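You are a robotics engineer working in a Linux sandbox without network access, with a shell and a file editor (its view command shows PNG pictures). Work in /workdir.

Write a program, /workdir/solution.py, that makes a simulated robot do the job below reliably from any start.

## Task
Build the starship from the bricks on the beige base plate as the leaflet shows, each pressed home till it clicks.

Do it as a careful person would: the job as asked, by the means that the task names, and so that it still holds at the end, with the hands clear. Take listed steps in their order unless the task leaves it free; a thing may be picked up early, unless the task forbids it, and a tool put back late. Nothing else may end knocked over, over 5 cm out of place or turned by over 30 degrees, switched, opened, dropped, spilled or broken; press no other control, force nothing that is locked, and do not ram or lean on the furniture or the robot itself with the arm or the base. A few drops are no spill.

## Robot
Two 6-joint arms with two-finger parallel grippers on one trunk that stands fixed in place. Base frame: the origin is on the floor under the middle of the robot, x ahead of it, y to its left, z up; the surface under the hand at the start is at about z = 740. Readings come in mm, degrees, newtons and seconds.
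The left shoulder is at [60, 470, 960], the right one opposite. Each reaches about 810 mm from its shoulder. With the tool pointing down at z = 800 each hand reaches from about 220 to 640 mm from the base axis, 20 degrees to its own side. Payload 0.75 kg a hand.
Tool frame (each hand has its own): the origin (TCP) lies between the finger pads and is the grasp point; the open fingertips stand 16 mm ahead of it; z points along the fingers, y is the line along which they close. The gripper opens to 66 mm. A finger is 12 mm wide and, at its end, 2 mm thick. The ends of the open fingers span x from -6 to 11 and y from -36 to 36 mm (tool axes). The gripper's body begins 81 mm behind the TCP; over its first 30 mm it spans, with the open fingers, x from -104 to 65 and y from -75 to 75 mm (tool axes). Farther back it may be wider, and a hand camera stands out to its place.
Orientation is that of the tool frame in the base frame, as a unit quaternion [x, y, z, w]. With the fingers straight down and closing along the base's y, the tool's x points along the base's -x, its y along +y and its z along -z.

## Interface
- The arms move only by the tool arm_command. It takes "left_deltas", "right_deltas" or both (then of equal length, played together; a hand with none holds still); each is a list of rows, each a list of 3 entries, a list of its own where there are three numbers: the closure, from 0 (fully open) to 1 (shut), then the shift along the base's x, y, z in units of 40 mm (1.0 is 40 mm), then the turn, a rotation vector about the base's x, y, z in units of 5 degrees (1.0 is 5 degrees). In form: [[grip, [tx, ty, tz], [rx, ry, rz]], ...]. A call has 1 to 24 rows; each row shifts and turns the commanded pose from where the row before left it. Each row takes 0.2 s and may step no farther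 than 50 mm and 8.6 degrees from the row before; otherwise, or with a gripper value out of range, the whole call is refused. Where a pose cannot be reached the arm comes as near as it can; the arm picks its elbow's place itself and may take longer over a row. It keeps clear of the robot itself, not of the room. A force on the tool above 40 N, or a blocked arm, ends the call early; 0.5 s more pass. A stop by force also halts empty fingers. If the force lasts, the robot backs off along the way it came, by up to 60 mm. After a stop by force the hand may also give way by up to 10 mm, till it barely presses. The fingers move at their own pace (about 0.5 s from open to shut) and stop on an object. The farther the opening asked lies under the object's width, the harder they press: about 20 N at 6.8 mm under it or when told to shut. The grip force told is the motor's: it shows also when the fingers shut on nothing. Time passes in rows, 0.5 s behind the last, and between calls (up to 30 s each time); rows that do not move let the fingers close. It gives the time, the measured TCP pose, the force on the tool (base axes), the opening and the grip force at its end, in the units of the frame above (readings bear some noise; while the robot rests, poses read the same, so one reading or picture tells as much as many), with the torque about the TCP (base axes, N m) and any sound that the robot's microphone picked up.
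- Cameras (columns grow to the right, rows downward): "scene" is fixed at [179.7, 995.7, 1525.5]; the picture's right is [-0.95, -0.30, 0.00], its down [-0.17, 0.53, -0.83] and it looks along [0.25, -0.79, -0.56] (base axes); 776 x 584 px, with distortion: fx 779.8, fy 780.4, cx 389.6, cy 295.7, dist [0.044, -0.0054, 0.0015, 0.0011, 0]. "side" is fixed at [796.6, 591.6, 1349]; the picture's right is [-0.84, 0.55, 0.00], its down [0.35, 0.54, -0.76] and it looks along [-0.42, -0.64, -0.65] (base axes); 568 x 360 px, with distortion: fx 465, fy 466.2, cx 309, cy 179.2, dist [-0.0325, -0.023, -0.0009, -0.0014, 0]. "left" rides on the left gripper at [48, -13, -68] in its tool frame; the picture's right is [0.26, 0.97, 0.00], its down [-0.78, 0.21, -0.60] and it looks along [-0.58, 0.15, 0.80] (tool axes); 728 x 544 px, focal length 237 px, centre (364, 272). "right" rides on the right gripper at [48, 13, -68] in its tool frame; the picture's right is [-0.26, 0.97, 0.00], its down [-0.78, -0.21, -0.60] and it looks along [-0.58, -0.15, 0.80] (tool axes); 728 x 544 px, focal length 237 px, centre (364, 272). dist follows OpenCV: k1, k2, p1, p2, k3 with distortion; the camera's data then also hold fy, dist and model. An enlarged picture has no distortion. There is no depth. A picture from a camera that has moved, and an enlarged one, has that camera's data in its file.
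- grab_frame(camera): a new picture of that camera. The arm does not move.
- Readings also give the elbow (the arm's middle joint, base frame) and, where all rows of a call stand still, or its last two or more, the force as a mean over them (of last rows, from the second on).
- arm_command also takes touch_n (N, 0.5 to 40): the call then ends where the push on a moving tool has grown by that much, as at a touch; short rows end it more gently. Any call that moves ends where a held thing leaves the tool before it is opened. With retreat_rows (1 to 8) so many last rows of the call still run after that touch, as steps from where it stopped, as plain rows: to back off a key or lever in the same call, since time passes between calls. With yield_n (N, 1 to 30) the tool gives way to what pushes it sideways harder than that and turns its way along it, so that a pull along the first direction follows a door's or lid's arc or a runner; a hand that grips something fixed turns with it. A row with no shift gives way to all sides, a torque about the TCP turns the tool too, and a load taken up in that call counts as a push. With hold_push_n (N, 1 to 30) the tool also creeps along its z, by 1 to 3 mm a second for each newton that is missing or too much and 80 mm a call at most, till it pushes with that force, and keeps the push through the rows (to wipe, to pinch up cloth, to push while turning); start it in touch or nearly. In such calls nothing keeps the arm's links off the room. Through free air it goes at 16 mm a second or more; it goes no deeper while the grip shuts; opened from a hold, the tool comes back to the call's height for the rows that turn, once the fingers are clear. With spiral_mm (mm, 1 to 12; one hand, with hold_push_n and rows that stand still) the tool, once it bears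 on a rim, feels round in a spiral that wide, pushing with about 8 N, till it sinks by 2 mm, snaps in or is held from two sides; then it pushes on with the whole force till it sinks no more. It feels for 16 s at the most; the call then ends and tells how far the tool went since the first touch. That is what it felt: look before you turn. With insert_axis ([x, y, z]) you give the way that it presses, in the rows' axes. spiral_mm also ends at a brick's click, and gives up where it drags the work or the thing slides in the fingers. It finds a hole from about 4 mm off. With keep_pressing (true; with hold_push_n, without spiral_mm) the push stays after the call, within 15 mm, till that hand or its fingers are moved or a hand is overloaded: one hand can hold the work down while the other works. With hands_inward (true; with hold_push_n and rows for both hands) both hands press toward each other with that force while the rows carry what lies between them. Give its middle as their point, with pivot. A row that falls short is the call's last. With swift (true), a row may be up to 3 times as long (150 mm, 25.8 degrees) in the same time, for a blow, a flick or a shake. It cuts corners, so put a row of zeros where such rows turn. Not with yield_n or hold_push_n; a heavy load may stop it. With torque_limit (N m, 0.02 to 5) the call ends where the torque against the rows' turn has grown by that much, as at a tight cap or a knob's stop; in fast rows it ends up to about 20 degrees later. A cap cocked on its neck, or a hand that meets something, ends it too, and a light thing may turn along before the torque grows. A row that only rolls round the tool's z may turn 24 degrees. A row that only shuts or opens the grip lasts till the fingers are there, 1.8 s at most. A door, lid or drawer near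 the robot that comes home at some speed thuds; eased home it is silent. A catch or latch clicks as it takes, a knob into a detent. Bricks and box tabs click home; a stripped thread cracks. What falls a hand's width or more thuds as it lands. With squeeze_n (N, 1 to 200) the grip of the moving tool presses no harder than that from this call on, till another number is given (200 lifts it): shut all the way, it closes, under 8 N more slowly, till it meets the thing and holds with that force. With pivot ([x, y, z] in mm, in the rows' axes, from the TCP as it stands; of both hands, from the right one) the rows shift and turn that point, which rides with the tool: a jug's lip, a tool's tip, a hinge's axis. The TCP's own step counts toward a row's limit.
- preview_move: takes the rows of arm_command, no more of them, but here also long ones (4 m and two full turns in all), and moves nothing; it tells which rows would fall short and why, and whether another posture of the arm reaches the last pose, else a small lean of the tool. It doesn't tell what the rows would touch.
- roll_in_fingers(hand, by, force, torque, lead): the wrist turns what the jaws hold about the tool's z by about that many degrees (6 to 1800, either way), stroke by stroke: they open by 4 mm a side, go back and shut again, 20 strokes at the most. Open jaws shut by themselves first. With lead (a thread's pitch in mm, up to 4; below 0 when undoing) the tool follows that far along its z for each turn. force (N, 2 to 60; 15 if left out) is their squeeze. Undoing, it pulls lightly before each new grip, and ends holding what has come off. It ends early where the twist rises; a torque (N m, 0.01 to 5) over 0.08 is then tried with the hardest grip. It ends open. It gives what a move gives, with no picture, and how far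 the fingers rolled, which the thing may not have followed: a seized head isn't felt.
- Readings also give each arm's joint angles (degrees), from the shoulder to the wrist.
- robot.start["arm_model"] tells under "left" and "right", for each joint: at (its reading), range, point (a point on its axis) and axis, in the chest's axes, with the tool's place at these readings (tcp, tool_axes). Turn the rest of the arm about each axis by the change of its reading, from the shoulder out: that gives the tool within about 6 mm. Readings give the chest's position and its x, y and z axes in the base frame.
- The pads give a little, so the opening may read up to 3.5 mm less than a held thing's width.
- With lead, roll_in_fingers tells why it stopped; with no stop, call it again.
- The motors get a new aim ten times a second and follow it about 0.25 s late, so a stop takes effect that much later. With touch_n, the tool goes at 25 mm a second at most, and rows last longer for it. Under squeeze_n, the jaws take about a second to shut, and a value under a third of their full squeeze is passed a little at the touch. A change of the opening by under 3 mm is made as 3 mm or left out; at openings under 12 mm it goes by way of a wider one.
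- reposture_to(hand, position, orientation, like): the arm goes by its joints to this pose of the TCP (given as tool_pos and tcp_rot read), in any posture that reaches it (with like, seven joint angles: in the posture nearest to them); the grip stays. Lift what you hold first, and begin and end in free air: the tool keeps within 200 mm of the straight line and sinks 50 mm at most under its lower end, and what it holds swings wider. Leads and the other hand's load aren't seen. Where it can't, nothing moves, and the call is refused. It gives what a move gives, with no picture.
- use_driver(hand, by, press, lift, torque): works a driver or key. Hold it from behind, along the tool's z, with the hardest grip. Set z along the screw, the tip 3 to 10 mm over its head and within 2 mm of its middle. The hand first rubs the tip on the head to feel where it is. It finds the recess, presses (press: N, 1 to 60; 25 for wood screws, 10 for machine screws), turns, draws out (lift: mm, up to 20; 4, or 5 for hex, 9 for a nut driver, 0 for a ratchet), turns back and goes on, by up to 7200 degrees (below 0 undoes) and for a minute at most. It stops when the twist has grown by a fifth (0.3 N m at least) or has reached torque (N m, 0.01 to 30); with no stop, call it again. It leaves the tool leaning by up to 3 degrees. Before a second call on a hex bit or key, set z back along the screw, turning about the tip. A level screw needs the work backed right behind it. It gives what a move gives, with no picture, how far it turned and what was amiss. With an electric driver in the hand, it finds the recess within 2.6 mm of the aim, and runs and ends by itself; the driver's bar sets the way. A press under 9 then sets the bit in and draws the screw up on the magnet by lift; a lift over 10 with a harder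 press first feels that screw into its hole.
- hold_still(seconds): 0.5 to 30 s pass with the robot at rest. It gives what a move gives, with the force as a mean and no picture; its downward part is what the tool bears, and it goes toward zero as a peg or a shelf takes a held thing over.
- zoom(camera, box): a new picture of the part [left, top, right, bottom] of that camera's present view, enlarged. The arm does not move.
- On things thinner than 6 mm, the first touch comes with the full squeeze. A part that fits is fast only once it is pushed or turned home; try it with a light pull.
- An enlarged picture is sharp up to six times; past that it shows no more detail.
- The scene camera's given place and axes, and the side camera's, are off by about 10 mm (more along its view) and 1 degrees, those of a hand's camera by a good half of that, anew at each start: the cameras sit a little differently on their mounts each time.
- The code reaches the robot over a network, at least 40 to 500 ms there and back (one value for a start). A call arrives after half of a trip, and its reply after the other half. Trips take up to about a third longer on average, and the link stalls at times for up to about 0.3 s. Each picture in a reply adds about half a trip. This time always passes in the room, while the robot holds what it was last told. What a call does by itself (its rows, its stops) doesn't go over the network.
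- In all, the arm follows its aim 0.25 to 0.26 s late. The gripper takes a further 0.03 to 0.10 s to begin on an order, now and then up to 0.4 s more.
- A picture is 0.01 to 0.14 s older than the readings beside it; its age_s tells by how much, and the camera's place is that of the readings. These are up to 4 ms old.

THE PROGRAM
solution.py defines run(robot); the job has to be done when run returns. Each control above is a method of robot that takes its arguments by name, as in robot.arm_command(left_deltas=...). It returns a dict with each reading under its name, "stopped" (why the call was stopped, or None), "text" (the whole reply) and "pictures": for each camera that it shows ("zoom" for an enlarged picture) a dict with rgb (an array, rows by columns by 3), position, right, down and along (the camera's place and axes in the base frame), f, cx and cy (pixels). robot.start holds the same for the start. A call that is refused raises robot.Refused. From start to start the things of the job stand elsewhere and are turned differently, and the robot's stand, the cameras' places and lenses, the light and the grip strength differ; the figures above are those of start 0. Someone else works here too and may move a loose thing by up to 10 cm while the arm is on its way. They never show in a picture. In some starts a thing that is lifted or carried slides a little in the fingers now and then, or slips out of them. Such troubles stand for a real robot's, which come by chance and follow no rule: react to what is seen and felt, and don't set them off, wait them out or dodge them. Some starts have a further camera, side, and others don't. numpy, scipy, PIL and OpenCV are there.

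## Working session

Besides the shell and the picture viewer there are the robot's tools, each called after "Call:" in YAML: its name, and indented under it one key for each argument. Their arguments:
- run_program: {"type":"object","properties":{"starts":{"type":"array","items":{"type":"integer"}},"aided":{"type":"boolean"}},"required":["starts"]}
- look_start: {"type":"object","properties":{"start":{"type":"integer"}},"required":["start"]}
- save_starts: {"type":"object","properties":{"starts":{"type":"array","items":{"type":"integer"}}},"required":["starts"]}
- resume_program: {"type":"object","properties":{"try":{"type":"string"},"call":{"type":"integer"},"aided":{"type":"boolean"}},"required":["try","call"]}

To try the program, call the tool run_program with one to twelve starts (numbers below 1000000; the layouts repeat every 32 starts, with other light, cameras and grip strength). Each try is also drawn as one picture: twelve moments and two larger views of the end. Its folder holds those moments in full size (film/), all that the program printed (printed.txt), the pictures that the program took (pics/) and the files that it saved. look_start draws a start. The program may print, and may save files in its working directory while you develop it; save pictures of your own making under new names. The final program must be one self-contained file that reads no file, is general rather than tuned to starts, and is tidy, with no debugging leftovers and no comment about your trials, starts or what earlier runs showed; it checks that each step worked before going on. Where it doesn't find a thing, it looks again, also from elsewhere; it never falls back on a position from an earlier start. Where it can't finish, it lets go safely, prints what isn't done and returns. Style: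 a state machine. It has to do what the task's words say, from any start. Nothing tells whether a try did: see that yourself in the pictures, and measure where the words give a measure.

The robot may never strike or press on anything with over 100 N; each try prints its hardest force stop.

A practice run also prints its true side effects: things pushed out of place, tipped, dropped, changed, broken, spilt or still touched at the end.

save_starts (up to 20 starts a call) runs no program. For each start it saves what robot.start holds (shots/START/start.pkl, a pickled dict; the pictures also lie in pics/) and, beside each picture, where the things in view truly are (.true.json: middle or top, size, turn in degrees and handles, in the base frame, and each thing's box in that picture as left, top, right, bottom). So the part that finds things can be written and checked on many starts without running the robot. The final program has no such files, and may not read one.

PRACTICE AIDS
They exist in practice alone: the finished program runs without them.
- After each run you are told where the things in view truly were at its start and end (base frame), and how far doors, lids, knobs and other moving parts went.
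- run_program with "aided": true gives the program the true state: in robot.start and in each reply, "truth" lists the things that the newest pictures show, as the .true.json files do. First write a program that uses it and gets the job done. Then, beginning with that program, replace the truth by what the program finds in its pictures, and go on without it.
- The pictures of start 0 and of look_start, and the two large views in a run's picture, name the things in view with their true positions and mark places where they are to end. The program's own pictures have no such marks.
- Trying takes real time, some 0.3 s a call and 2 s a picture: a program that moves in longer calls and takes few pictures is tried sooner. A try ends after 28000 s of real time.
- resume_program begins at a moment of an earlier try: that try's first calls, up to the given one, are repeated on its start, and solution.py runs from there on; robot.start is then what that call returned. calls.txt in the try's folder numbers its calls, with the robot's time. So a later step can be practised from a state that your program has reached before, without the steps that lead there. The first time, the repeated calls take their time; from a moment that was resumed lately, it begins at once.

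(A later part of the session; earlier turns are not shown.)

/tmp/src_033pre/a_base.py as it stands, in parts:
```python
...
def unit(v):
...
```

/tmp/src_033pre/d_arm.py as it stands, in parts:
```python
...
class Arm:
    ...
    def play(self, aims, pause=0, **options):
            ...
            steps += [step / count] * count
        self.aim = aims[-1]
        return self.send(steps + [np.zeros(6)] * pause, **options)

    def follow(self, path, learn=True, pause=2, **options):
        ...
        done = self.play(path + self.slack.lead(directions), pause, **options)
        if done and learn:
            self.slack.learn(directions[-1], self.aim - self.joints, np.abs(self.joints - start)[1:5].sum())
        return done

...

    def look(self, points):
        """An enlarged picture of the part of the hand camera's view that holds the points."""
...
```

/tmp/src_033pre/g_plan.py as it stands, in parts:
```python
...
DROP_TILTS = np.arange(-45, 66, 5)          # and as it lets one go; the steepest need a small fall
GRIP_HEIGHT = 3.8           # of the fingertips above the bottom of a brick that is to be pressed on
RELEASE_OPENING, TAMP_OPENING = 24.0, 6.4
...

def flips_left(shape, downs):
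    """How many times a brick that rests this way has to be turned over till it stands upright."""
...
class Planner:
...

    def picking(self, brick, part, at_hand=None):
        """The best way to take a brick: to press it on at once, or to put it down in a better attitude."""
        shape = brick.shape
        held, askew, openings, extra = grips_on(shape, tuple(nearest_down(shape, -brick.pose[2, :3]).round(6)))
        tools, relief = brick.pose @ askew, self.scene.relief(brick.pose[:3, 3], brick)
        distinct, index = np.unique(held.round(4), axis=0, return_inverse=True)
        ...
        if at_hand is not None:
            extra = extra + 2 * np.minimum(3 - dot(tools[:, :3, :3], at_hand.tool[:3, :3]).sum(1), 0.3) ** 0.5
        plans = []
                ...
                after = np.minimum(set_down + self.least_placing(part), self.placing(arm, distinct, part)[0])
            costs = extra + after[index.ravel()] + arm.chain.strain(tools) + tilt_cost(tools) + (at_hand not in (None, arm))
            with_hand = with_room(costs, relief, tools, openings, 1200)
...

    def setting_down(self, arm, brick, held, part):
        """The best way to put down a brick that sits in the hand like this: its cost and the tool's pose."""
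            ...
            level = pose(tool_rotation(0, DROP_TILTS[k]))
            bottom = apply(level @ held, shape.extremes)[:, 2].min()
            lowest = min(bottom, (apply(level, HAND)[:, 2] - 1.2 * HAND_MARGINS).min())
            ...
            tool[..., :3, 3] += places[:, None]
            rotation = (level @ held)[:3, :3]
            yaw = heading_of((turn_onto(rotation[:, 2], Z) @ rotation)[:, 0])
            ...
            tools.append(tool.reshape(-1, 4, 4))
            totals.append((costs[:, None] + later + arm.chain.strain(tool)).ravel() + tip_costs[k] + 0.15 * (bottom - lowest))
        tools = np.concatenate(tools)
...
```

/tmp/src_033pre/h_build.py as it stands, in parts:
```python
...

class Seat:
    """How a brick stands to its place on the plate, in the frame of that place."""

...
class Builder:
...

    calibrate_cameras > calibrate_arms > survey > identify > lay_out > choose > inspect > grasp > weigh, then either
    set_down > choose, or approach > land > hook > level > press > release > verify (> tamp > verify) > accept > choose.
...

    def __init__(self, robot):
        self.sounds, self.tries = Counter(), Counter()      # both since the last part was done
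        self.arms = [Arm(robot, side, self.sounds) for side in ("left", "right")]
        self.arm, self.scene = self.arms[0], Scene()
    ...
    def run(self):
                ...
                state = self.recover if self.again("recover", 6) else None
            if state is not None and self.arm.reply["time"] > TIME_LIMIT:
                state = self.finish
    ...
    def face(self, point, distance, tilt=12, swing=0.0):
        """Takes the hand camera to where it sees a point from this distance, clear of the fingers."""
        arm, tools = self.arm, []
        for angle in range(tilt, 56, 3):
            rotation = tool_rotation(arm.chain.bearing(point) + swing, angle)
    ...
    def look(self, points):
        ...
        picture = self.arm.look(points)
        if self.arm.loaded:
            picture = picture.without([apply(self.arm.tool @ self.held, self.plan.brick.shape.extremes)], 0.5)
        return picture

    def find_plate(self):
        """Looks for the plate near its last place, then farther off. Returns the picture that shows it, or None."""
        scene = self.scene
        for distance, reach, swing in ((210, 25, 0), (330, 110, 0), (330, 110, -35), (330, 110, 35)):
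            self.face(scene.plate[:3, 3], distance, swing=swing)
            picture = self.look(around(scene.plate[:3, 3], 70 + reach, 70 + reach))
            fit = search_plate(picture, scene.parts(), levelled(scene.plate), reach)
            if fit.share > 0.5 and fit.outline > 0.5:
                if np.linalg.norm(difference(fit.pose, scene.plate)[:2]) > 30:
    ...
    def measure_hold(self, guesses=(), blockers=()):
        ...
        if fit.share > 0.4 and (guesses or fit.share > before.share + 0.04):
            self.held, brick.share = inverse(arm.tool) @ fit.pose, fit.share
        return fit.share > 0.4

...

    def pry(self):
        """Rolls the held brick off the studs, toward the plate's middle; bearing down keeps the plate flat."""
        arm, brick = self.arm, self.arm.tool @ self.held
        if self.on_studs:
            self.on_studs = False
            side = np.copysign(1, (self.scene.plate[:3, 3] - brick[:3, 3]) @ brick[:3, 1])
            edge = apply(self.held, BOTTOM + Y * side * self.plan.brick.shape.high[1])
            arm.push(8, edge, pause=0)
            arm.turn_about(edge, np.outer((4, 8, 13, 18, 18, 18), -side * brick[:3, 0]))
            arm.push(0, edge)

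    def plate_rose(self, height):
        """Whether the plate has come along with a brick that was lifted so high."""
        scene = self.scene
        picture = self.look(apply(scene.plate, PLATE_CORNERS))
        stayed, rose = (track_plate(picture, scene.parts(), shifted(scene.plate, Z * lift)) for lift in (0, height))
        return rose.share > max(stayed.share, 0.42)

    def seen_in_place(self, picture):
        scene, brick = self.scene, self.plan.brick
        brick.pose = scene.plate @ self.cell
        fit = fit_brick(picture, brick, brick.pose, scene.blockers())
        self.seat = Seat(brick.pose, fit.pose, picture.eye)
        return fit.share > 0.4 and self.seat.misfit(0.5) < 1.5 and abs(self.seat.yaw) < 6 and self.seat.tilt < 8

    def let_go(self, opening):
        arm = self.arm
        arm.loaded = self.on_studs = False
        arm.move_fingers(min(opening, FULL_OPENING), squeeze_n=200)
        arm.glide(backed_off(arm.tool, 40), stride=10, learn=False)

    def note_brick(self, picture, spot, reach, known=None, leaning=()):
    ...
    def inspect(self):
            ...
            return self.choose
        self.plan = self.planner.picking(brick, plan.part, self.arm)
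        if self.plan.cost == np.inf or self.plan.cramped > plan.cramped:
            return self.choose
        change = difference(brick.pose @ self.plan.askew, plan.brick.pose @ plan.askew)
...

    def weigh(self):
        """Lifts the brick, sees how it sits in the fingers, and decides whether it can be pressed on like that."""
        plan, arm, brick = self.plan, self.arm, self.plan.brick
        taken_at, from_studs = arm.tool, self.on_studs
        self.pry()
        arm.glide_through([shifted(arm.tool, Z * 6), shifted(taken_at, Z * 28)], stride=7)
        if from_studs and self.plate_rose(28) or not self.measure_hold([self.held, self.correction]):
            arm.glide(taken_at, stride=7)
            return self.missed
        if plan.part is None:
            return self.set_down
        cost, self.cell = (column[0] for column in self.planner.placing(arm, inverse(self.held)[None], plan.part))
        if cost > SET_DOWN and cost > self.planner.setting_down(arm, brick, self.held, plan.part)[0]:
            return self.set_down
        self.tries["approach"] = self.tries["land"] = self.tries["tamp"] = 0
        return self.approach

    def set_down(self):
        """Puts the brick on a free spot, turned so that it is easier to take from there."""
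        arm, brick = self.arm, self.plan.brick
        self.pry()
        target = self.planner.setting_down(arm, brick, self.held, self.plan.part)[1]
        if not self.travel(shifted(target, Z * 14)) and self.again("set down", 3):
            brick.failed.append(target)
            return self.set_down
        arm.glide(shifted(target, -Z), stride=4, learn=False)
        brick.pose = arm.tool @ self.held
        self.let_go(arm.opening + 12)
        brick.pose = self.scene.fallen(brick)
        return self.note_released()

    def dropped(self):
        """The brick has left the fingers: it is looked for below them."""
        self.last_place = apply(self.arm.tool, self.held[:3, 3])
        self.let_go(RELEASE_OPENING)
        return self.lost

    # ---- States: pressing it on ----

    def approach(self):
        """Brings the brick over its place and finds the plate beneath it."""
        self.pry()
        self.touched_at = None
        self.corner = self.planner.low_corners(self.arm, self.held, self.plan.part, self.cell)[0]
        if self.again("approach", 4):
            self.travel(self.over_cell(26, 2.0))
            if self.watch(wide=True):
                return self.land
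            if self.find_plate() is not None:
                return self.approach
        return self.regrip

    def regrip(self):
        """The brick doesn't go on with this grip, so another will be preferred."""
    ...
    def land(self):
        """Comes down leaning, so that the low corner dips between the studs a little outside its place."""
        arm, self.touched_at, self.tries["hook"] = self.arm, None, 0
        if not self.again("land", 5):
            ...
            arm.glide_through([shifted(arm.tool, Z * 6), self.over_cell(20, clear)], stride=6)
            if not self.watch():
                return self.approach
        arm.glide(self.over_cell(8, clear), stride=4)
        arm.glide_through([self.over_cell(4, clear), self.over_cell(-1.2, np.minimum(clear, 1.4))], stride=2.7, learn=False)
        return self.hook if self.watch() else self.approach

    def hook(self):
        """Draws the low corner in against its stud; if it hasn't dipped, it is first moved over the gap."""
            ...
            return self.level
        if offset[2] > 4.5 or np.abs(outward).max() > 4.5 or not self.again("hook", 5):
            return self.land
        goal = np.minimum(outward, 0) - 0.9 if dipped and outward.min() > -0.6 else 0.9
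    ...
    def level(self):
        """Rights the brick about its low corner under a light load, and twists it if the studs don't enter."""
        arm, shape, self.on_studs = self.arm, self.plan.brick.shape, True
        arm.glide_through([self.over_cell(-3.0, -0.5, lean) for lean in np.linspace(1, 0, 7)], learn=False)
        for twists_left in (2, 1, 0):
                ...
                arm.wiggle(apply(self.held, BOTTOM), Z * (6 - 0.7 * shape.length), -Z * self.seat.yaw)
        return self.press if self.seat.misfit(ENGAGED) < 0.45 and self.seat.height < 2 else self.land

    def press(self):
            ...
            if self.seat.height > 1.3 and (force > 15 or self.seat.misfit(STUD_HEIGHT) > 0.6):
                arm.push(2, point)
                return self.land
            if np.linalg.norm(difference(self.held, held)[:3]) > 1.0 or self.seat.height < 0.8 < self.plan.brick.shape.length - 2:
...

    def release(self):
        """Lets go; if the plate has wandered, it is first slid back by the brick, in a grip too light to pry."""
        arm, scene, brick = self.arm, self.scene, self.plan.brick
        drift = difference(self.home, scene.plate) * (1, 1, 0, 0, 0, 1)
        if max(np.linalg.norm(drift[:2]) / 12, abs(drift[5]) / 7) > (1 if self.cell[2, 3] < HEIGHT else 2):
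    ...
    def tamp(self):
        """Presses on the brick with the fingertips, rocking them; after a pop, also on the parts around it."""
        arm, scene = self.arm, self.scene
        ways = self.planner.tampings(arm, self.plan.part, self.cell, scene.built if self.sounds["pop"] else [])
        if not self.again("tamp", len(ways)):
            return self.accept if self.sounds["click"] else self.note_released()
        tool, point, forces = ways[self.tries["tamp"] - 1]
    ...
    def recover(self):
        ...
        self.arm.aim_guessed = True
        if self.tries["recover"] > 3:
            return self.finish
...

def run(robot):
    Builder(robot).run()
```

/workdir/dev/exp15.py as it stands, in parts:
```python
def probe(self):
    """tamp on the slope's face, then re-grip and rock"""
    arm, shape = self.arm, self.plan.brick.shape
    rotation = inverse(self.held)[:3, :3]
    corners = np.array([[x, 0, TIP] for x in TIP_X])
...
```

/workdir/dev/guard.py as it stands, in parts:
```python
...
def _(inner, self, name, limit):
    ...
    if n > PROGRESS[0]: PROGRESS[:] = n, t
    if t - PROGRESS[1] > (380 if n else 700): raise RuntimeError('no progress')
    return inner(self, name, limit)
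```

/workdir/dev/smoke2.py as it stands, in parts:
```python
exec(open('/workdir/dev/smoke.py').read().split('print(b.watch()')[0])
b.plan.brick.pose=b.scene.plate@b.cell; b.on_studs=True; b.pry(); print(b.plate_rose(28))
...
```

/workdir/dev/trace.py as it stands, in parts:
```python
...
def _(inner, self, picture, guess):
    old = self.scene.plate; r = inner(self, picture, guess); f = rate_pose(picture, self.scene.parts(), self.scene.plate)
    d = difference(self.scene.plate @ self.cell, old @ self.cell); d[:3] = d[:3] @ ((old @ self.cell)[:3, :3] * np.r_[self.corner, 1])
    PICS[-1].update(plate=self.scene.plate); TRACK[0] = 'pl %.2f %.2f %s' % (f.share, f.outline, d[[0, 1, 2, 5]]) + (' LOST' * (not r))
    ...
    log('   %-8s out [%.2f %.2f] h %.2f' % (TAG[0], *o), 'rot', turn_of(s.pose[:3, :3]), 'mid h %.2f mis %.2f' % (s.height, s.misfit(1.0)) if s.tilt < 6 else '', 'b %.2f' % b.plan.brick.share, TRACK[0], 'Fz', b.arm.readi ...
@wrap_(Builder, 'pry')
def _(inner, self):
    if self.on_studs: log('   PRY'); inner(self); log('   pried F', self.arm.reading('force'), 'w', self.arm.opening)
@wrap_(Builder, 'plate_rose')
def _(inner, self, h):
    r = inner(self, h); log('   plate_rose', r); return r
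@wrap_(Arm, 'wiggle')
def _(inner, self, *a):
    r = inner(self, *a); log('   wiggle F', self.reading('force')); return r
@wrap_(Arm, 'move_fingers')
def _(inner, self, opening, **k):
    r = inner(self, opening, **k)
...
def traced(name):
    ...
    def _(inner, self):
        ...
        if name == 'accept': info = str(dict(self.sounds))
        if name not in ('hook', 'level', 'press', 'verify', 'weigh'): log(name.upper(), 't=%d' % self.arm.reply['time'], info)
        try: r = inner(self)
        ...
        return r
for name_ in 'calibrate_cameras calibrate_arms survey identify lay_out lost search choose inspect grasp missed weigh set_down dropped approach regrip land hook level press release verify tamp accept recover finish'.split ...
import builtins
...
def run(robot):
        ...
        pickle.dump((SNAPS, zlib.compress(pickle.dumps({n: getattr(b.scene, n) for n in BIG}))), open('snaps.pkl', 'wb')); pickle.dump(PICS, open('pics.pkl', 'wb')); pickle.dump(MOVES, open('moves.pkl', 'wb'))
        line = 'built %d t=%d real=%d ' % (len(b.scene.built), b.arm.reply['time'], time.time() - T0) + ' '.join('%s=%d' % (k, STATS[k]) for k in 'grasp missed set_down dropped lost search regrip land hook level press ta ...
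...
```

```bash
cd /workdir/dev; cat > /tmp/e1.py <<'E'
import sys; sys.path.insert(0,'/workdir/dev')
from ed import *
H='src/h_build.py'
sub(H,'''class Seat:
    """How a brick stands''','''def believable(seen, known, eye):
    """A pose as seen, with no more change in depth than its change across the view bears out."""
    step, sight = (seen - known)[:3, 3], unit(known[:3, 3] - eye)
    most = 1.7 * np.linalg.norm(np.cross(step, sight))
    return shifted(seen, (np.clip(step @ sight, -most, most) - step @ sight) * sight)


class Seat:
    """How a brick stands''')
between(H,'''    calibrate_cameras > calibrate_arms > survey''','''    """

    def __init__(self, robot):''','''    calibrate_cameras > calibrate_arms > survey > identify > lay_out > choose > inspect > grasp > weigh > decide, then
    set_down > choose, or approach > land > hook > level > press > release > verify (> tamp > verify) > accept > choose.
    A brick that doesn't go on leads to lift_off > decide; one that isn't where it should be to lost, or search, > survey.
    The last part, or the last try, leads to finish.
''')
sub(H,'''            if state is not None and self.arm.reply["time"] > TIME_LIMIT:''','''            if state is not None and not self.arm.loaded and self.arm.reply["time"] > TIME_LIMIT:''')
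between(H,'''        arm, tools = self.arm, []
''','''    def look(self, points):''','''        arm, tools, costs = self.arm, [], []
        for angle, share in itertools.product(range(tilt, 56, 3), (1.0, 0.5, 0.0)):
            rotation = tool_rotation(arm.chain.bearing(point) + share * swing, angle)
            tools.append(pose(rotation, point - rotation @ (distance * turn(-Y * 12) @ Z + arm.mount[:3, 3])))
            costs.append(0.1 * angle - 12 * share + max(arm.chain.bends(tools[-1])[1] - MAX_STRETCH, 0))
        if not arm.loaded:
            arm.set_opening(FULL_OPENING)
        self.travel(tools[(arm.chain.strain(np.array(tools)).clip(max=HOPELESS) + costs).argmin()])

''')
sub(H,'''            self.held, brick.share = inverse(arm.tool) @ fit.pose, fit.share
''','''            seen = fit.pose if guesses else believable(fit.pose, before.pose, picture.eye)
            self.held, brick.share = inverse(arm.tool) @ seen, fit.share
''')
between(H,'''    def pry(self):''','''    def seen_in_place(self''','''    def pry(self):
        """Rolls the held brick off the studs, toward the plate's middle; bearing down keeps the plate flat."""
        arm, foot = self.arm, apply(self.arm.tool @ self.held, BOTTOM)
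        across = unit(arm.tool[:3, 1] * (1, 1, 0))
        across *= np.copysign(1, (self.scene.plate[:3, 3] - foot) @ across)
        edge = apply(inverse(arm.tool), foot + across * (arm.opening + 1) / 2)
        arm.push(8, edge, pause=0)
        arm.turn_about(edge, np.outer((4, 8, 13, 18, 18, 18), np.cross(Z, across)))
        arm.push(0, edge)

    def lifts_plate(self):
        """Raises the held brick off the studs. Tells whether the plate came along, and if so sets it down again."""
        arm, scene = self.arm, self.scene
        start, plate = arm.tool, scene.plate
        foot = apply(inverse(plate) @ start @ self.held, BOTTOM)
        arm.glide(shifted(start, Z * 14), stride=4, learn=False)
        found = self.track(self.look(apply(plate, PLATE_CORNERS)), plate)
        self.on_studs = not found or (apply(scene.plate, foot) - apply(plate, foot))[2] > 5
        if self.on_studs:
            scene.plate = plate
            arm.glide(shifted(start, -Z), stride=4, learn=False)
        return self.on_studs

''')
sub(H,'''        arm = self.arm
        arm.loaded = self.on_studs = False
''','''        arm = self.arm
        if arm.loaded:
            self.plan.brick.pose = arm.tool @ self.held
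        arm.loaded = self.on_studs = False
''')
sub(H,'''        self.plan = self.planner.picking(brick, plan.part, self.arm)
        if self.plan.cost == np.inf or self.plan.cramped > plan.cramped:
''','''        self.plan = self.planner.picking(brick, plan.part, self.arm, 1 + 12 * self.tries["inspect"])
        if self.plan.cost == np.inf or self.plan.cramped > plan.cramped and self.again("cramped", 2):
''')
between(H,'''    def weigh(self):''','''    def dropped(self):''','''    def weigh(self):
        """Lifts the brick and sees how it sits in the fingers."""
        arm, taken_at = self.arm, self.arm.tool
        if self.on_studs:
            self.pry()
            if self.lifts_plate():
                return self.missed
        arm.glide_through([shifted(arm.tool, Z * 6), shifted(taken_at, Z * 28)], stride=7)
        if not self.measure_hold([self.held, self.correction]):
            arm.glide(taken_at, stride=7)
            return self.missed
        self.tries["approach"] = self.tries["tamp"] = 0
        return self.decide

    def decide(self):
        """Whether the brick can be pressed on as it sits in the fingers, or had better be put down first."""
        plan, arm = self.plan, self.arm
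        if plan.part is None:
            return self.set_down
        cost, self.cell = (column[0] for column in self.planner.placing(arm, inverse(self.held)[None], plan.part))
        if cost > SET_DOWN and cost >= self.planner.setting_down(arm, plan.brick, self.held, plan.part)[0]:
            return self.set_down
        return self.approach

    def set_down(self):
        """Puts the brick on a free spot, turned so that it is easier to take from there."""
        arm, brick = self.arm, self.plan.brick
        target = self.planner.setting_down(arm, brick, self.held, self.plan.part)[1]
        if not self.travel(shifted(target, Z * 14)) and self.again("set down", 3):
            brick.failed.append(target)
            return self.set_down
        arm.glide(shifted(target, -Z), stride=4, learn=False)
        self.let_go(arm.opening + 12)
        brick.pose = self.scene.fallen(brick)
        return self.note_released()

''')
between(H,'''    def approach(self):''','''    def regrip(self):''','''    def approach(self):
        """Brings the brick over its place and finds the plate beneath it."""
        held, corners = self.held, self.planner.low_corners(self.arm, self.held, self.plan.part, self.cell)
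        self.corner, self.touched_at = corners[self.tries["approach"] // 2 % len(corners)], None
        if not self.again("approach", 6):
            return self.regrip
        self.travel(self.over_cell(26, 2.0))
        if not self.watch(wide=True):
            return self.regrip if self.find_plate() is None else self.decide
        slid = np.linalg.norm(difference(self.held, held) / (1, 1, 1, 3, 3, 3))
        return self.land if slid < 1.5 else self.decide

''')
between(H,'''        arm, self.touched_at, self.tries["hook"] = self.arm, None, 0''','''    def hook(self):''','''        arm, self.on_studs, self.tries["hook"] = self.arm, True, 0
        clear = 1.1 + 1.6 * np.abs(self.scene.away_from_neighbour(self.plan.part) @ self.cell[:3, :2])
        arm.glide(self.over_cell(8, clear), stride=4)
        arm.glide_through([self.over_cell(4, clear), self.over_cell(-1.2, np.minimum(clear, 1.4))], stride=2.7, learn=False)
        return self.hook if self.watch() else self.lift_off

''')
sub(H,'''not self.again("hook", 5):
            return self.land''','''not self.again("hook", 5):
            return self.lift_off''')
sub(H,'''        return self.hook if self.watch() else self.approach

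    def level''','''        return self.hook if self.watch() else self.lift_off

    def level''')
sub(H,'''        arm, shape, self.on_studs = self.arm, self.plan.brick.shape, True
''','''        arm, shape = self.arm, self.plan.brick.shape
''')
sub(H,'''            if not self.watch():
                return self.approach
            if self.seat.misfit(ENGAGED)''','''            if not self.watch():
                return self.lift_off
            if self.seat.misfit(ENGAGED)''')
sub(H,'''self.seat.misfit(ENGAGED) < 0.45 and self.seat.height < 2 else self.land''','''self.seat.misfit(ENGAGED) < 1.0 and self.seat.height < 3 else self.lift_off''')
sub(H,'''                arm.push(2, point)
                return self.land''','''                arm.push(2, point)
                return self.lift_off''')
sub(H,'''    def release(self):
''','''    def lift_off(self):
        """Takes the brick up for another try, unless it turns out that the studs have entered it."""
        return self.release if self.lifts_plate() else self.decide

    def release(self):
''')
sub(H,'''        arm, scene, brick = self.arm, self.scene, self.plan.brick
        drift =''','''        arm, scene = self.arm, self.scene
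        drift =''')
sub(H,'''        brick.pose = arm.tool @ self.held
        self.let_go(RELEASE_OPENING + 2 * (brick.shape.form == "round"))''','''        self.let_go(RELEASE_OPENING + 2 * (self.plan.brick.shape.form == "round"))''')
sub(H,'''self.accept if self.sounds["click"] else self.note_released()''','''self.accept if self.sounds["click"] or self.seat.misfit(0) < 0.45 else self.note_released()''')
between(H,'''        if self.tries["recover"] > 3:''','''def run(robot):''','''        if self.arm.loaded:
            return self.missed if self.on_studs else self.set_down
        if self.tries["recover"] > 3:
            return self.finish
        return self.calibrate_arms if self.home is None else self.search

    def finish(self):
        """Takes the hands away."""
        self.park()


''')
D='src/d_arm.py'
sub(D,'''        self.aim = aims[-1]
''','''        self.aim = aims[-1]
        self.aim_guessed |= self.chain.bends(np.array(tools[1:]))[1].max() > MAX_STRETCH - 3
''')
sub(D,'''        if done and learn:
            self.slack.learn(directions[-1], self.aim - self.joints, np.abs(self.joints - start)[1:5].sum())
''','''        if done and learn and not self.aim_guessed:
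            trail = self.aim - self.joints
            self.aim_guessed = np.abs(trail - self.slack.lead(directions[-1])).max() > 1.9
            self.slack.learn(directions[-1], trail, np.abs(self.joints - start)[1:5].sum())
''')
G='src/g_plan.py'
sub(G,'''def flips_left(shape, downs):''','''def grips_for(brick):
    """The same for a brick as it lies. If it leans, the hand may lean less: the fingers turn it as they close."""
    rotation = brick.pose[:3, :3]
    held, askew, openings, extra = grips = grips_on(brick.shape, tuple(nearest_down(brick.shape, -rotation[2]).round(6)))
    closing = held[:, :3, 1] @ rotation.T
    slant, rows = np.degrees(np.arcsin(closing[:, 2].clip(-1, 1))), [grips]
    for share in (0.5, 1.0) if np.abs(slant).max() > 8 else ():
        rolls = share * slant[:, None] * unit(np.cross(Z, closing)) @ rotation
        rolled, angle = askew.copy(), share * np.abs(slant)
        rolled[:, :3] = Rotation.from_rotvec(rolls, degrees=True).as_matrix() @ askew[:, :3]
        rolled[:, :3, 3] += RAISE * angle[:, None] * rotation[2]
        rows.append((held, rolled, openings + 0.15 * angle, extra + 0.4 * angle))
    return [np.concatenate(column) for column in zip(*rows)]


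def flips_left(shape, downs):''')
sub(G,'''    def picking(self, brick, part, at_hand=None):
        """The best way to take a brick: to press it on at once, or to put it down in a better attitude."""
        shape = brick.shape
        held, askew, openings, extra = grips_on(shape, tuple(nearest_down(shape, -brick.pose[2, :3]).round(6)))
''','''    def picking(self, brick, part, at_hand=None, inertia=0.0):
        """The best way to take a brick: to press it on at once, or to put it down in a better attitude.
        With inertia, the arm at hand is preferred as it stands."""
        held, askew, openings, extra = grips_for(brick)
''')
sub(G,'''extra = extra + 2 * np.minimum(''','''extra = extra + 2 * inertia * np.minimum(''')
sub(G,'''tilt_cost(tools) + (at_hand not in (None, arm))''','''tilt_cost(tools) + inertia * (arm is not at_hand)''')
sub(G,'''GRIP_HEIGHT = 3.8 ''','''RAISE = 0.0
GRIP_HEIGHT = 3.8 ''')
T='dev/trace.py'
between(T,'''@wrap_(Builder, 'pry')''','''@wrap_(Arm, 'wiggle')''','''@wrap_(Builder, 'pry')
def _(inner, self):
    log('   PRY'); inner(self); log('   pried F', self.arm.reading('force'), 'w', self.arm.opening)
@wrap_(Builder, 'lifts_plate')
def _(inner, self):
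    z = self.arm.tool[2, 3]; r = inner(self); log('   TUG', r, TRACK[0], 'z %.1f' % (self.arm.tool[2, 3] - z)); STATS['tug'] += r; return r
@wrap_(Arm, 'swing')
def _(inner, self, target):
    if self.aim_guessed: log('     resync')
    return inner(self, target)
''')
sub(T,'''    d = difference(self.scene.plate @ self.cell, old @ self.cell); d[:3] = d[:3] @ ((old @ self.cell)[:3, :3] * np.r_[self.corner, 1])''',
'''    C, K = (np.eye(4), (1, 1)) if self.corner is None else (self.cell, self.corner)
    d = difference(self.scene.plate @ C, old @ C); d[:3] = d[:3] @ ((old @ C)[:3, :3] * np.r_[K, 1])''')
sub(T,"missed weigh set_down dropped approach regrip land hook level press release","missed weigh decide set_down dropped approach regrip land hook level press lift_off release")
sub(T,"('hook', 'level', 'press', 'verify', 'weigh')","('hook', 'level', 'press', 'verify', 'weigh', 'decide')")
sub(T,"level press tamp stop'","level press lift_off tug tamp stop'")
sub('dev/guard.py','2600','3600'); sub('dev/guard.py','(380 if n else 700)','(520 if n else 950)')
E
python3 /tmp/e1.py && cat > lean1.py <<'E'
from env import *
start=pickle.load(open('/workdir/shots/6/start.pkl','rb'))
class R: start=start
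arms=[Arm(R,s,Counter()) for s in ('left','right')]
def scene_of(run,n):
    sc=Scene(); sc.board,sc.rim,sc.clutter,sc.ground,sc.board_corners=pickle.load(open(f'/workdir/runs/{run}/scene.pkl','rb'))
    st=[m for m in pickle.load(open(f'/workdir/runs/{run}/pics.pkl','rb')) if m['n']>=n][0]['before']
    sc.plate=st['plate']; sc.bricks=[Brick(c,SHAPES[n],p) for c,n,p in st['bricks']]; sc.built=[LEAFLET[k] for k in st['built']]; return sc
def tilt_of(T): return np.degrees(np.arctan2(-T[2, 0], -T[2, 2]))
def show(p):
    T=p.brick.pose@p.askew; return '%s %.1f%s tilt %d head %d roll %d turn %d open %d tips z %s'%(p.arm.side,p.cost,'!'*int(p.cramped),tilt_of(T),heading_of(-T[:3,0]),np.degrees(np.arcsin(T[2,1])),np.linalg.norm(difference(p.held,p.askew)[3:]),p.opening,[apply(T,finger_corners(p.opening,s)[:4])[:,2].min().round(1) for s in (-1,1)])
if __name__=='__main__':
    sc=scene_of('032_start44',1352); pl=Planner(sc,arms); b=sc.bricks[0]; print(b.pose, sc.board_corners)
    for RAISE in (0,0.03,0.06,0.1):
        t=time.time(); print(RAISE,show(pl.picking(b,LEAFLET[-1])),time.time()-t)
E
python3 lean1.py
```

```text
[[  0.51  -0.66   0.55 619.49]
 [  0.8    0.6   -0.   -82.77]
 [ -0.33   0.44   0.84 751.41]
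 [  0.     0.     0.     1.  ]] [[ 346.13 -403.2   749.  ]
 [ 342.89  235.77  749.  ]
 [ 614.8  -401.84  749.  ]
 [ 611.57  237.14  749.  ]]
0 right 32.6 tilt 29 head 36 roll -5 turn 34 open 31 tips z [np.float64(753.9), np.float64(750.7)] 0.18727493286132812
0.03 right 32.6 tilt 29 head 36 roll -5 turn 34 open 31 tips z [np.float64(753.9), np.float64(750.7)] 0.1680469512939453
0.06 right 32.6 tilt 29 head 36 roll -5 turn 34 open 31 tips z [np.float64(753.9), np.float64(750.7)] 0.16667962074279785
0.1 right 32.6 tilt 29 head 36 roll -5 turn 34 open 31 tips z [np.float64(753.9), np.float64(750.7)] 0.17175865173339844
```

```bash
cd /workdir/dev; cat > /tmp/e2.py <<'E'
import sys; sys.path.insert(0,'/workdir/dev')
from ed import *
G='src/g_plan.py'
sub(G,"RAISE = 0.0\n","")
sub(G,"        rolled[:, :3, 3] += RAISE * angle[:, None] * rotation[2]\n","")
between(G,'''            bottom = apply(level @ held, shape.extremes)[:, 2].min()''','''            rotation = (level @ held)[:3, :3]''','''            level[:3, 3] -= np.r_[(level @ held)[:2, 3], apply(level @ held, shape.extremes)[:, 2].min()]
            tool = np.tile(yawed(yaws) @ level, (len(places), 1, 1, 1))
            tool[..., :3, 3] += places[:, None]
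            fall = self.want_of_height(tool, apply(level, HAND)[:, 2] < 1.2 * HAND_MARGINS)
            tool[..., 2, 3] += fall
''')
sub(G,'''(costs[:, None] + later + arm.chain.strain(tool)).ravel() + tip_costs[k] + 0.15 * (bottom - lowest))''','''(costs[:, None] + later + arm.chain.strain(tool) + 0.5 * fall).ravel() + tip_costs[k])''')
sub(G,'''    def setting_down(self, arm''','''    def want_of_height(self, tools, low):
        """By how much the tool has to be raised at these poses for the hand's low points to clear the ground."""
        points = HAND[low] @ tools[..., :3, :3].swapaxes(-1, -2) + tools[..., None, :3, 3]
        pixels = np.int32(Chart.pixel(points)).clip(0, np.subtract(self.scene.ground.shape[::-1], 1))
        return (self.scene.ground[pixels[..., 1], pixels[..., 0]] + 1.2 * HAND_MARGINS[low] - points[..., 2]).max(-1, initial=0)

    def setting_down(self, arm''')
E
python3 /tmp/e2.py; cat > flip3.py <<'E'
from lean1 import *
import env
sc=scene_of('032_start0',1119); pl=Planner(sc,arms); b=[b for b in sc.bricks if b.colour=='blue'][0]; part=[p for p in LEAFLET if p.colour=='blue'][0]
p=pl.picking(b,part); print(show(p)); sc.bricks.remove(b); held=inverse(p.held); p.arm.opening=15
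inner=env.tipping
for T in (None,45,50,55,60,65):
    def tp(brick,grips):
        f,c=inner(brick,grips); return f,c+(0 if T is None else 1000*(DROP_TILTS!=T)-1000*(DROP_TILTS==T))
    env.tipping=tp; t=time.time()
    c,W=pl.setting_down(p.arm,b,held,part); print(T,'%.1f'%(c+1000*(T is not None)),W[:3,3],round(tilt_of(W)),round(heading_of(-W[:3,0])),'fall %.1f'%sc.relief(W[:3,3]).drop(apply(W@held,b.shape.extremes)),'%.1fs'%(time.time()-t))
print(inner(b,p.held[None,:3,:3]))
E
python3 flip3.py; cat exp30.py 2>/dev/null | head -40
```

```text
right 31.0 tilt -34 head -45 roll 0 turn 14 open 28 tips z [np.float64(752.8), np.float64(752.8)]
None 32.1 [367.76   4.   772.12] 55 0 fall 4.9 0.7s
45 43.1 [369.55   4.   769.68] 45 0 fall -0.0 0.7s
50 33.8 [368.6    4.   768.53] 50 0 fall 0.0 0.7s
55 32.1 [367.76   4.   772.12] 55 0 fall 4.9 0.7s
60 35.2 [367.02   4.   779.26] 60 0 fall 13.5 0.7s
65 41.9 [366.39   4.   786.17] 65 0 fall 22.0 0.7s
(array([[1.9, 1.9, 1.9, 1.9, 1.9, 1.9, 1.9, 1.9, 1.9, 1.9, 1.9, 1.9, 1.9, 1.9, 1.9, 1.9, 1.9, 1.9, 1.9, 0. , 0. , 0. , 0. ]]), array([[41.8 , 38.85, 36.59, 36.27, 36.09, 36.32, 36.28, 36.21, 36.61, 36.95, 37.71, 38.4 , 39.08, 40.08, 41.14, 42.11, 41.92, 41.32, 38.38, 27.9 , 23.12, 21.31, 23.14]]))
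```

```bash
cd /workdir; cat > dev/exp33.py <<'E'

# ---- experiment: leaning bricks, then turning a slope off its face ----
GOAL = ['face']; NN = [0]; FORCE = [None]; SKIP = []
_fl, _tp = flips_left, tipping
def flips_left(shape, downs):
    r = _fl(shape, downs)
    return np.select([r == 1.9, r == 1], [0, 2], 1) if GOAL[0] == 'face' and SUBJECT[0] else r
def tipping(brick, grips):
    f, c = _tp(brick, grips)
    return f, c if FORCE[0] is None else c + 1000 * (DROP_TILTS != FORCE[0])
SUBJECT = [None]
def down_of(b): return -b.pose[2, :3]
@wrap_(Planner, 'setting_down')
def _(inner, self, arm, brick, held, part):
    r = inner(self, arm, brick, held, part)
    if SUBJECT[0] and GOAL[0] == 'upright' and _fl(brick.shape, down_of(brick)) == 1.9 and tilt_of(r[1]) > 42:
        NN[0] += 1; FORCE[0] = (45, 50, 55)[(NN[0] + int(abs(self.scene.board_corners[0, 0]))) % 3]; r = inner(self, arm, brick, held, part); FORCE[0] = None
    return r
@wrap_(Builder, 'let_go')
def _(inner, self, opening):
    if self.arm.loaded:
        P = self.arm.tool @ self.held; d = -P[2, :3]
        log('   RELEASE_AT', self.plan.brick.shape.name, GOAL[0], 'from', down_of(self.plan.brick), 'angle %.1f y %.2f' % (np.degrees(np.arctan2(d[0], -d[2])), d[1]), 'tilt %d' % tilt_of(self.arm.tool), 'fall %.1f' % self.scene.relief(P[:3, 3]).drop(apply(P, self.plan.brick.shape.extremes)), P[:3, 3])
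    return inner(self, opening)
@wrap_(Builder, 'choose')
def _(inner, self):
    sc = self.scene; self.tries.clear(); PROGRESS[1] = self.arm.reply['time']; TAG[0] = 'choose'; SNAPS.setdefault(CALLS[0], ('choose', freeze(self)))
    if self.arm.reply['time'] > 800: return self.finish
    lean = [b for b in sc.bricks if angle_between(nearest_down(b.shape, down_of(b)), down_of(b)) > 10 and len(b.failed) < 3]
    plans = [p for p in (self.planner.picking(b, None) for b in lean) if p.cost < np.inf]
    log('CHOOSE t=%d' % self.arm.reply['time'], 'lean', [(bname(b), b.pose[:3, 3].round(), down_of(b)) for b in lean], len(plans))
    if plans and not SUBJECT[0]:
        self.plan = min(plans, key=lambda p: p.cost); return self.inspect
    if not SUBJECT[0]: SUBJECT[0] = SHAPES['2x3 slope' if int(abs(sc.board_corners[0, 1])) % 4 == 0 else '2x2 slope']; sc.bricks.sort(key=lambda b: -np.linalg.norm(b.pose[:2, 3] - (420, 0)) + 1000 * (_fl(b.shape, down_of(b)) == 1.9))
    b = [b for b in sc.bricks if b.shape is SUBJECT[0]][-1]; f = _fl(b.shape, down_of(b))
    if f == 1.9 and GOAL[0] == 'face' or f <= 1 and GOAL[0] == 'upright': b.moves = 0; GOAL[0] = 'face' if GOAL[0] == 'upright' else 'upright'
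    self.plan = self.planner.picking(b, None)
    return self.inspect if self.plan.cost < np.inf else self.finish
E
./build.sh dev/snap.py dev/trace.py dev/guard.py dev/timing.py dev/exp33.py; timeout 500 python3 dev/smoke.py 2>&1 | tail -5; timeout 500 python3 dev/smoke2.py 2>&1 | tail -5; cat dev/smoke2.py | head -40
```

```text
2690 solution.py
    b.spots=[np.array([400.,200,752]),np.array([450.,250,752])]; print(b.identify().__name__, b.choose().__name__); print(open('/tmp/log.txt').read()[-500:])
                                                                                              ~~~~~~~~^^
  File "s", line 2476, in g
  File "s", line 2686, in _
TypeError: 'NoneType' object is not subscriptable
Traceback (most recent call last):
  File "/workdir/dev/smoke2.py", line 2, in <module>
    b.plan.brick.pose=b.scene.plate@b.cell; b.on_studs=True; b.pry(); print(b.plate_rose(28))
                                                                            ^^^^^^^^^^^^
AttributeError: 'Builder' object has no attribute 'plate_rose'
exec(open('/workdir/dev/smoke.py').read().split('print(b.watch()')[0])
b.plan.brick.pose=b.scene.plate@b.cell; b.on_studs=True; b.pry(); print(b.plate_rose(28))
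t=time.time(); b.scene.built=LEAFLET[:9]; b.sounds['pop']=1
for k in (9,2,5,11,12):
    b.plan.part=LEAFLET[k]; b.cell=LEAFLET[k].cell; b.scene.built=[p for p in LEAFLET[:max(k,1)]]
    for tool,pt,f in b.planner.tampings(b.arm,b.plan.part,b.cell,b.scene.built): print(k,apply(inverse(b.cell)@tool,pt),round(tilt_of(tool)),pt,f)
print(time.time()-t); print(b.tamp().__name__, b.release().__name__, b.regrip().__name__, b.planner.placing(b.arm,inverse(b.held)[None],b.plan.part)[0], b.scene.on_top(np.array([460,100,800.])), b.accept().__name__)
b.last_place=np.array([800,100,800.]); print(b.lost().__name__, b.suspects)
```

```bash
cd /workdir; sed -i 's/print(b.plate_rose(28))/print(b.lifts_plate(), b.lift_off().__name__, b.decide().__name__, b.approach().__name__, b.land().__name__)/' dev/smoke2.py; ./build.sh dev/snap.py dev/trace.py dev/guard.py dev/timing.py;  timeout 500 python3 dev/smoke.py 2>&1 | tail -4 | cut -c1-200; timeout 500 python3 dev/smoke2.py 2>&1 | tail -25 | cut -c1-200; ./build.sh dev/snap.py dev/trace.py dev/guard.py dev/timing.py dev/exp33.py
```

```text
2652 solution.py
[10]      travel miss [ 119.2  149.6 -126.9   -4.   -12.   -29.2] joints [52. 19. 80. -0. 82. 52.]
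[11]    id 11 [450. 250. 752.] none 0.8s
[11] CHOOSE t=0 built 1, loose 0 drift [0. 0. 0.]

EXC approach Traceback (most recent call last):
  File "s", line 2598, in _
  File "s", line 2303, in approach
  File "s", line 2476, in g
  File "s", line 2631, in _
RuntimeError: plate lost

Traceback (most recent call last):
  File "/workdir/dev/smoke2.py", line 2, in <module>
    b.plan.brick.pose=b.scene.plate@b.cell; b.on_studs=True; b.pry(); print(b.lifts_plate(), b.lift_off().__name__, b.decide().__name__, b.approach().__name__, b.land().__name__)
                                                                                                                                         ~~~~~~~~~~^^
  File "s", line 2476, in g
  File "s", line 2598, in _
  File "s", line 2303, in approach
  File "s", line 2476, in g
  File "s", line 2631, in _
RuntimeError: plate lost
2690 solution.py
```

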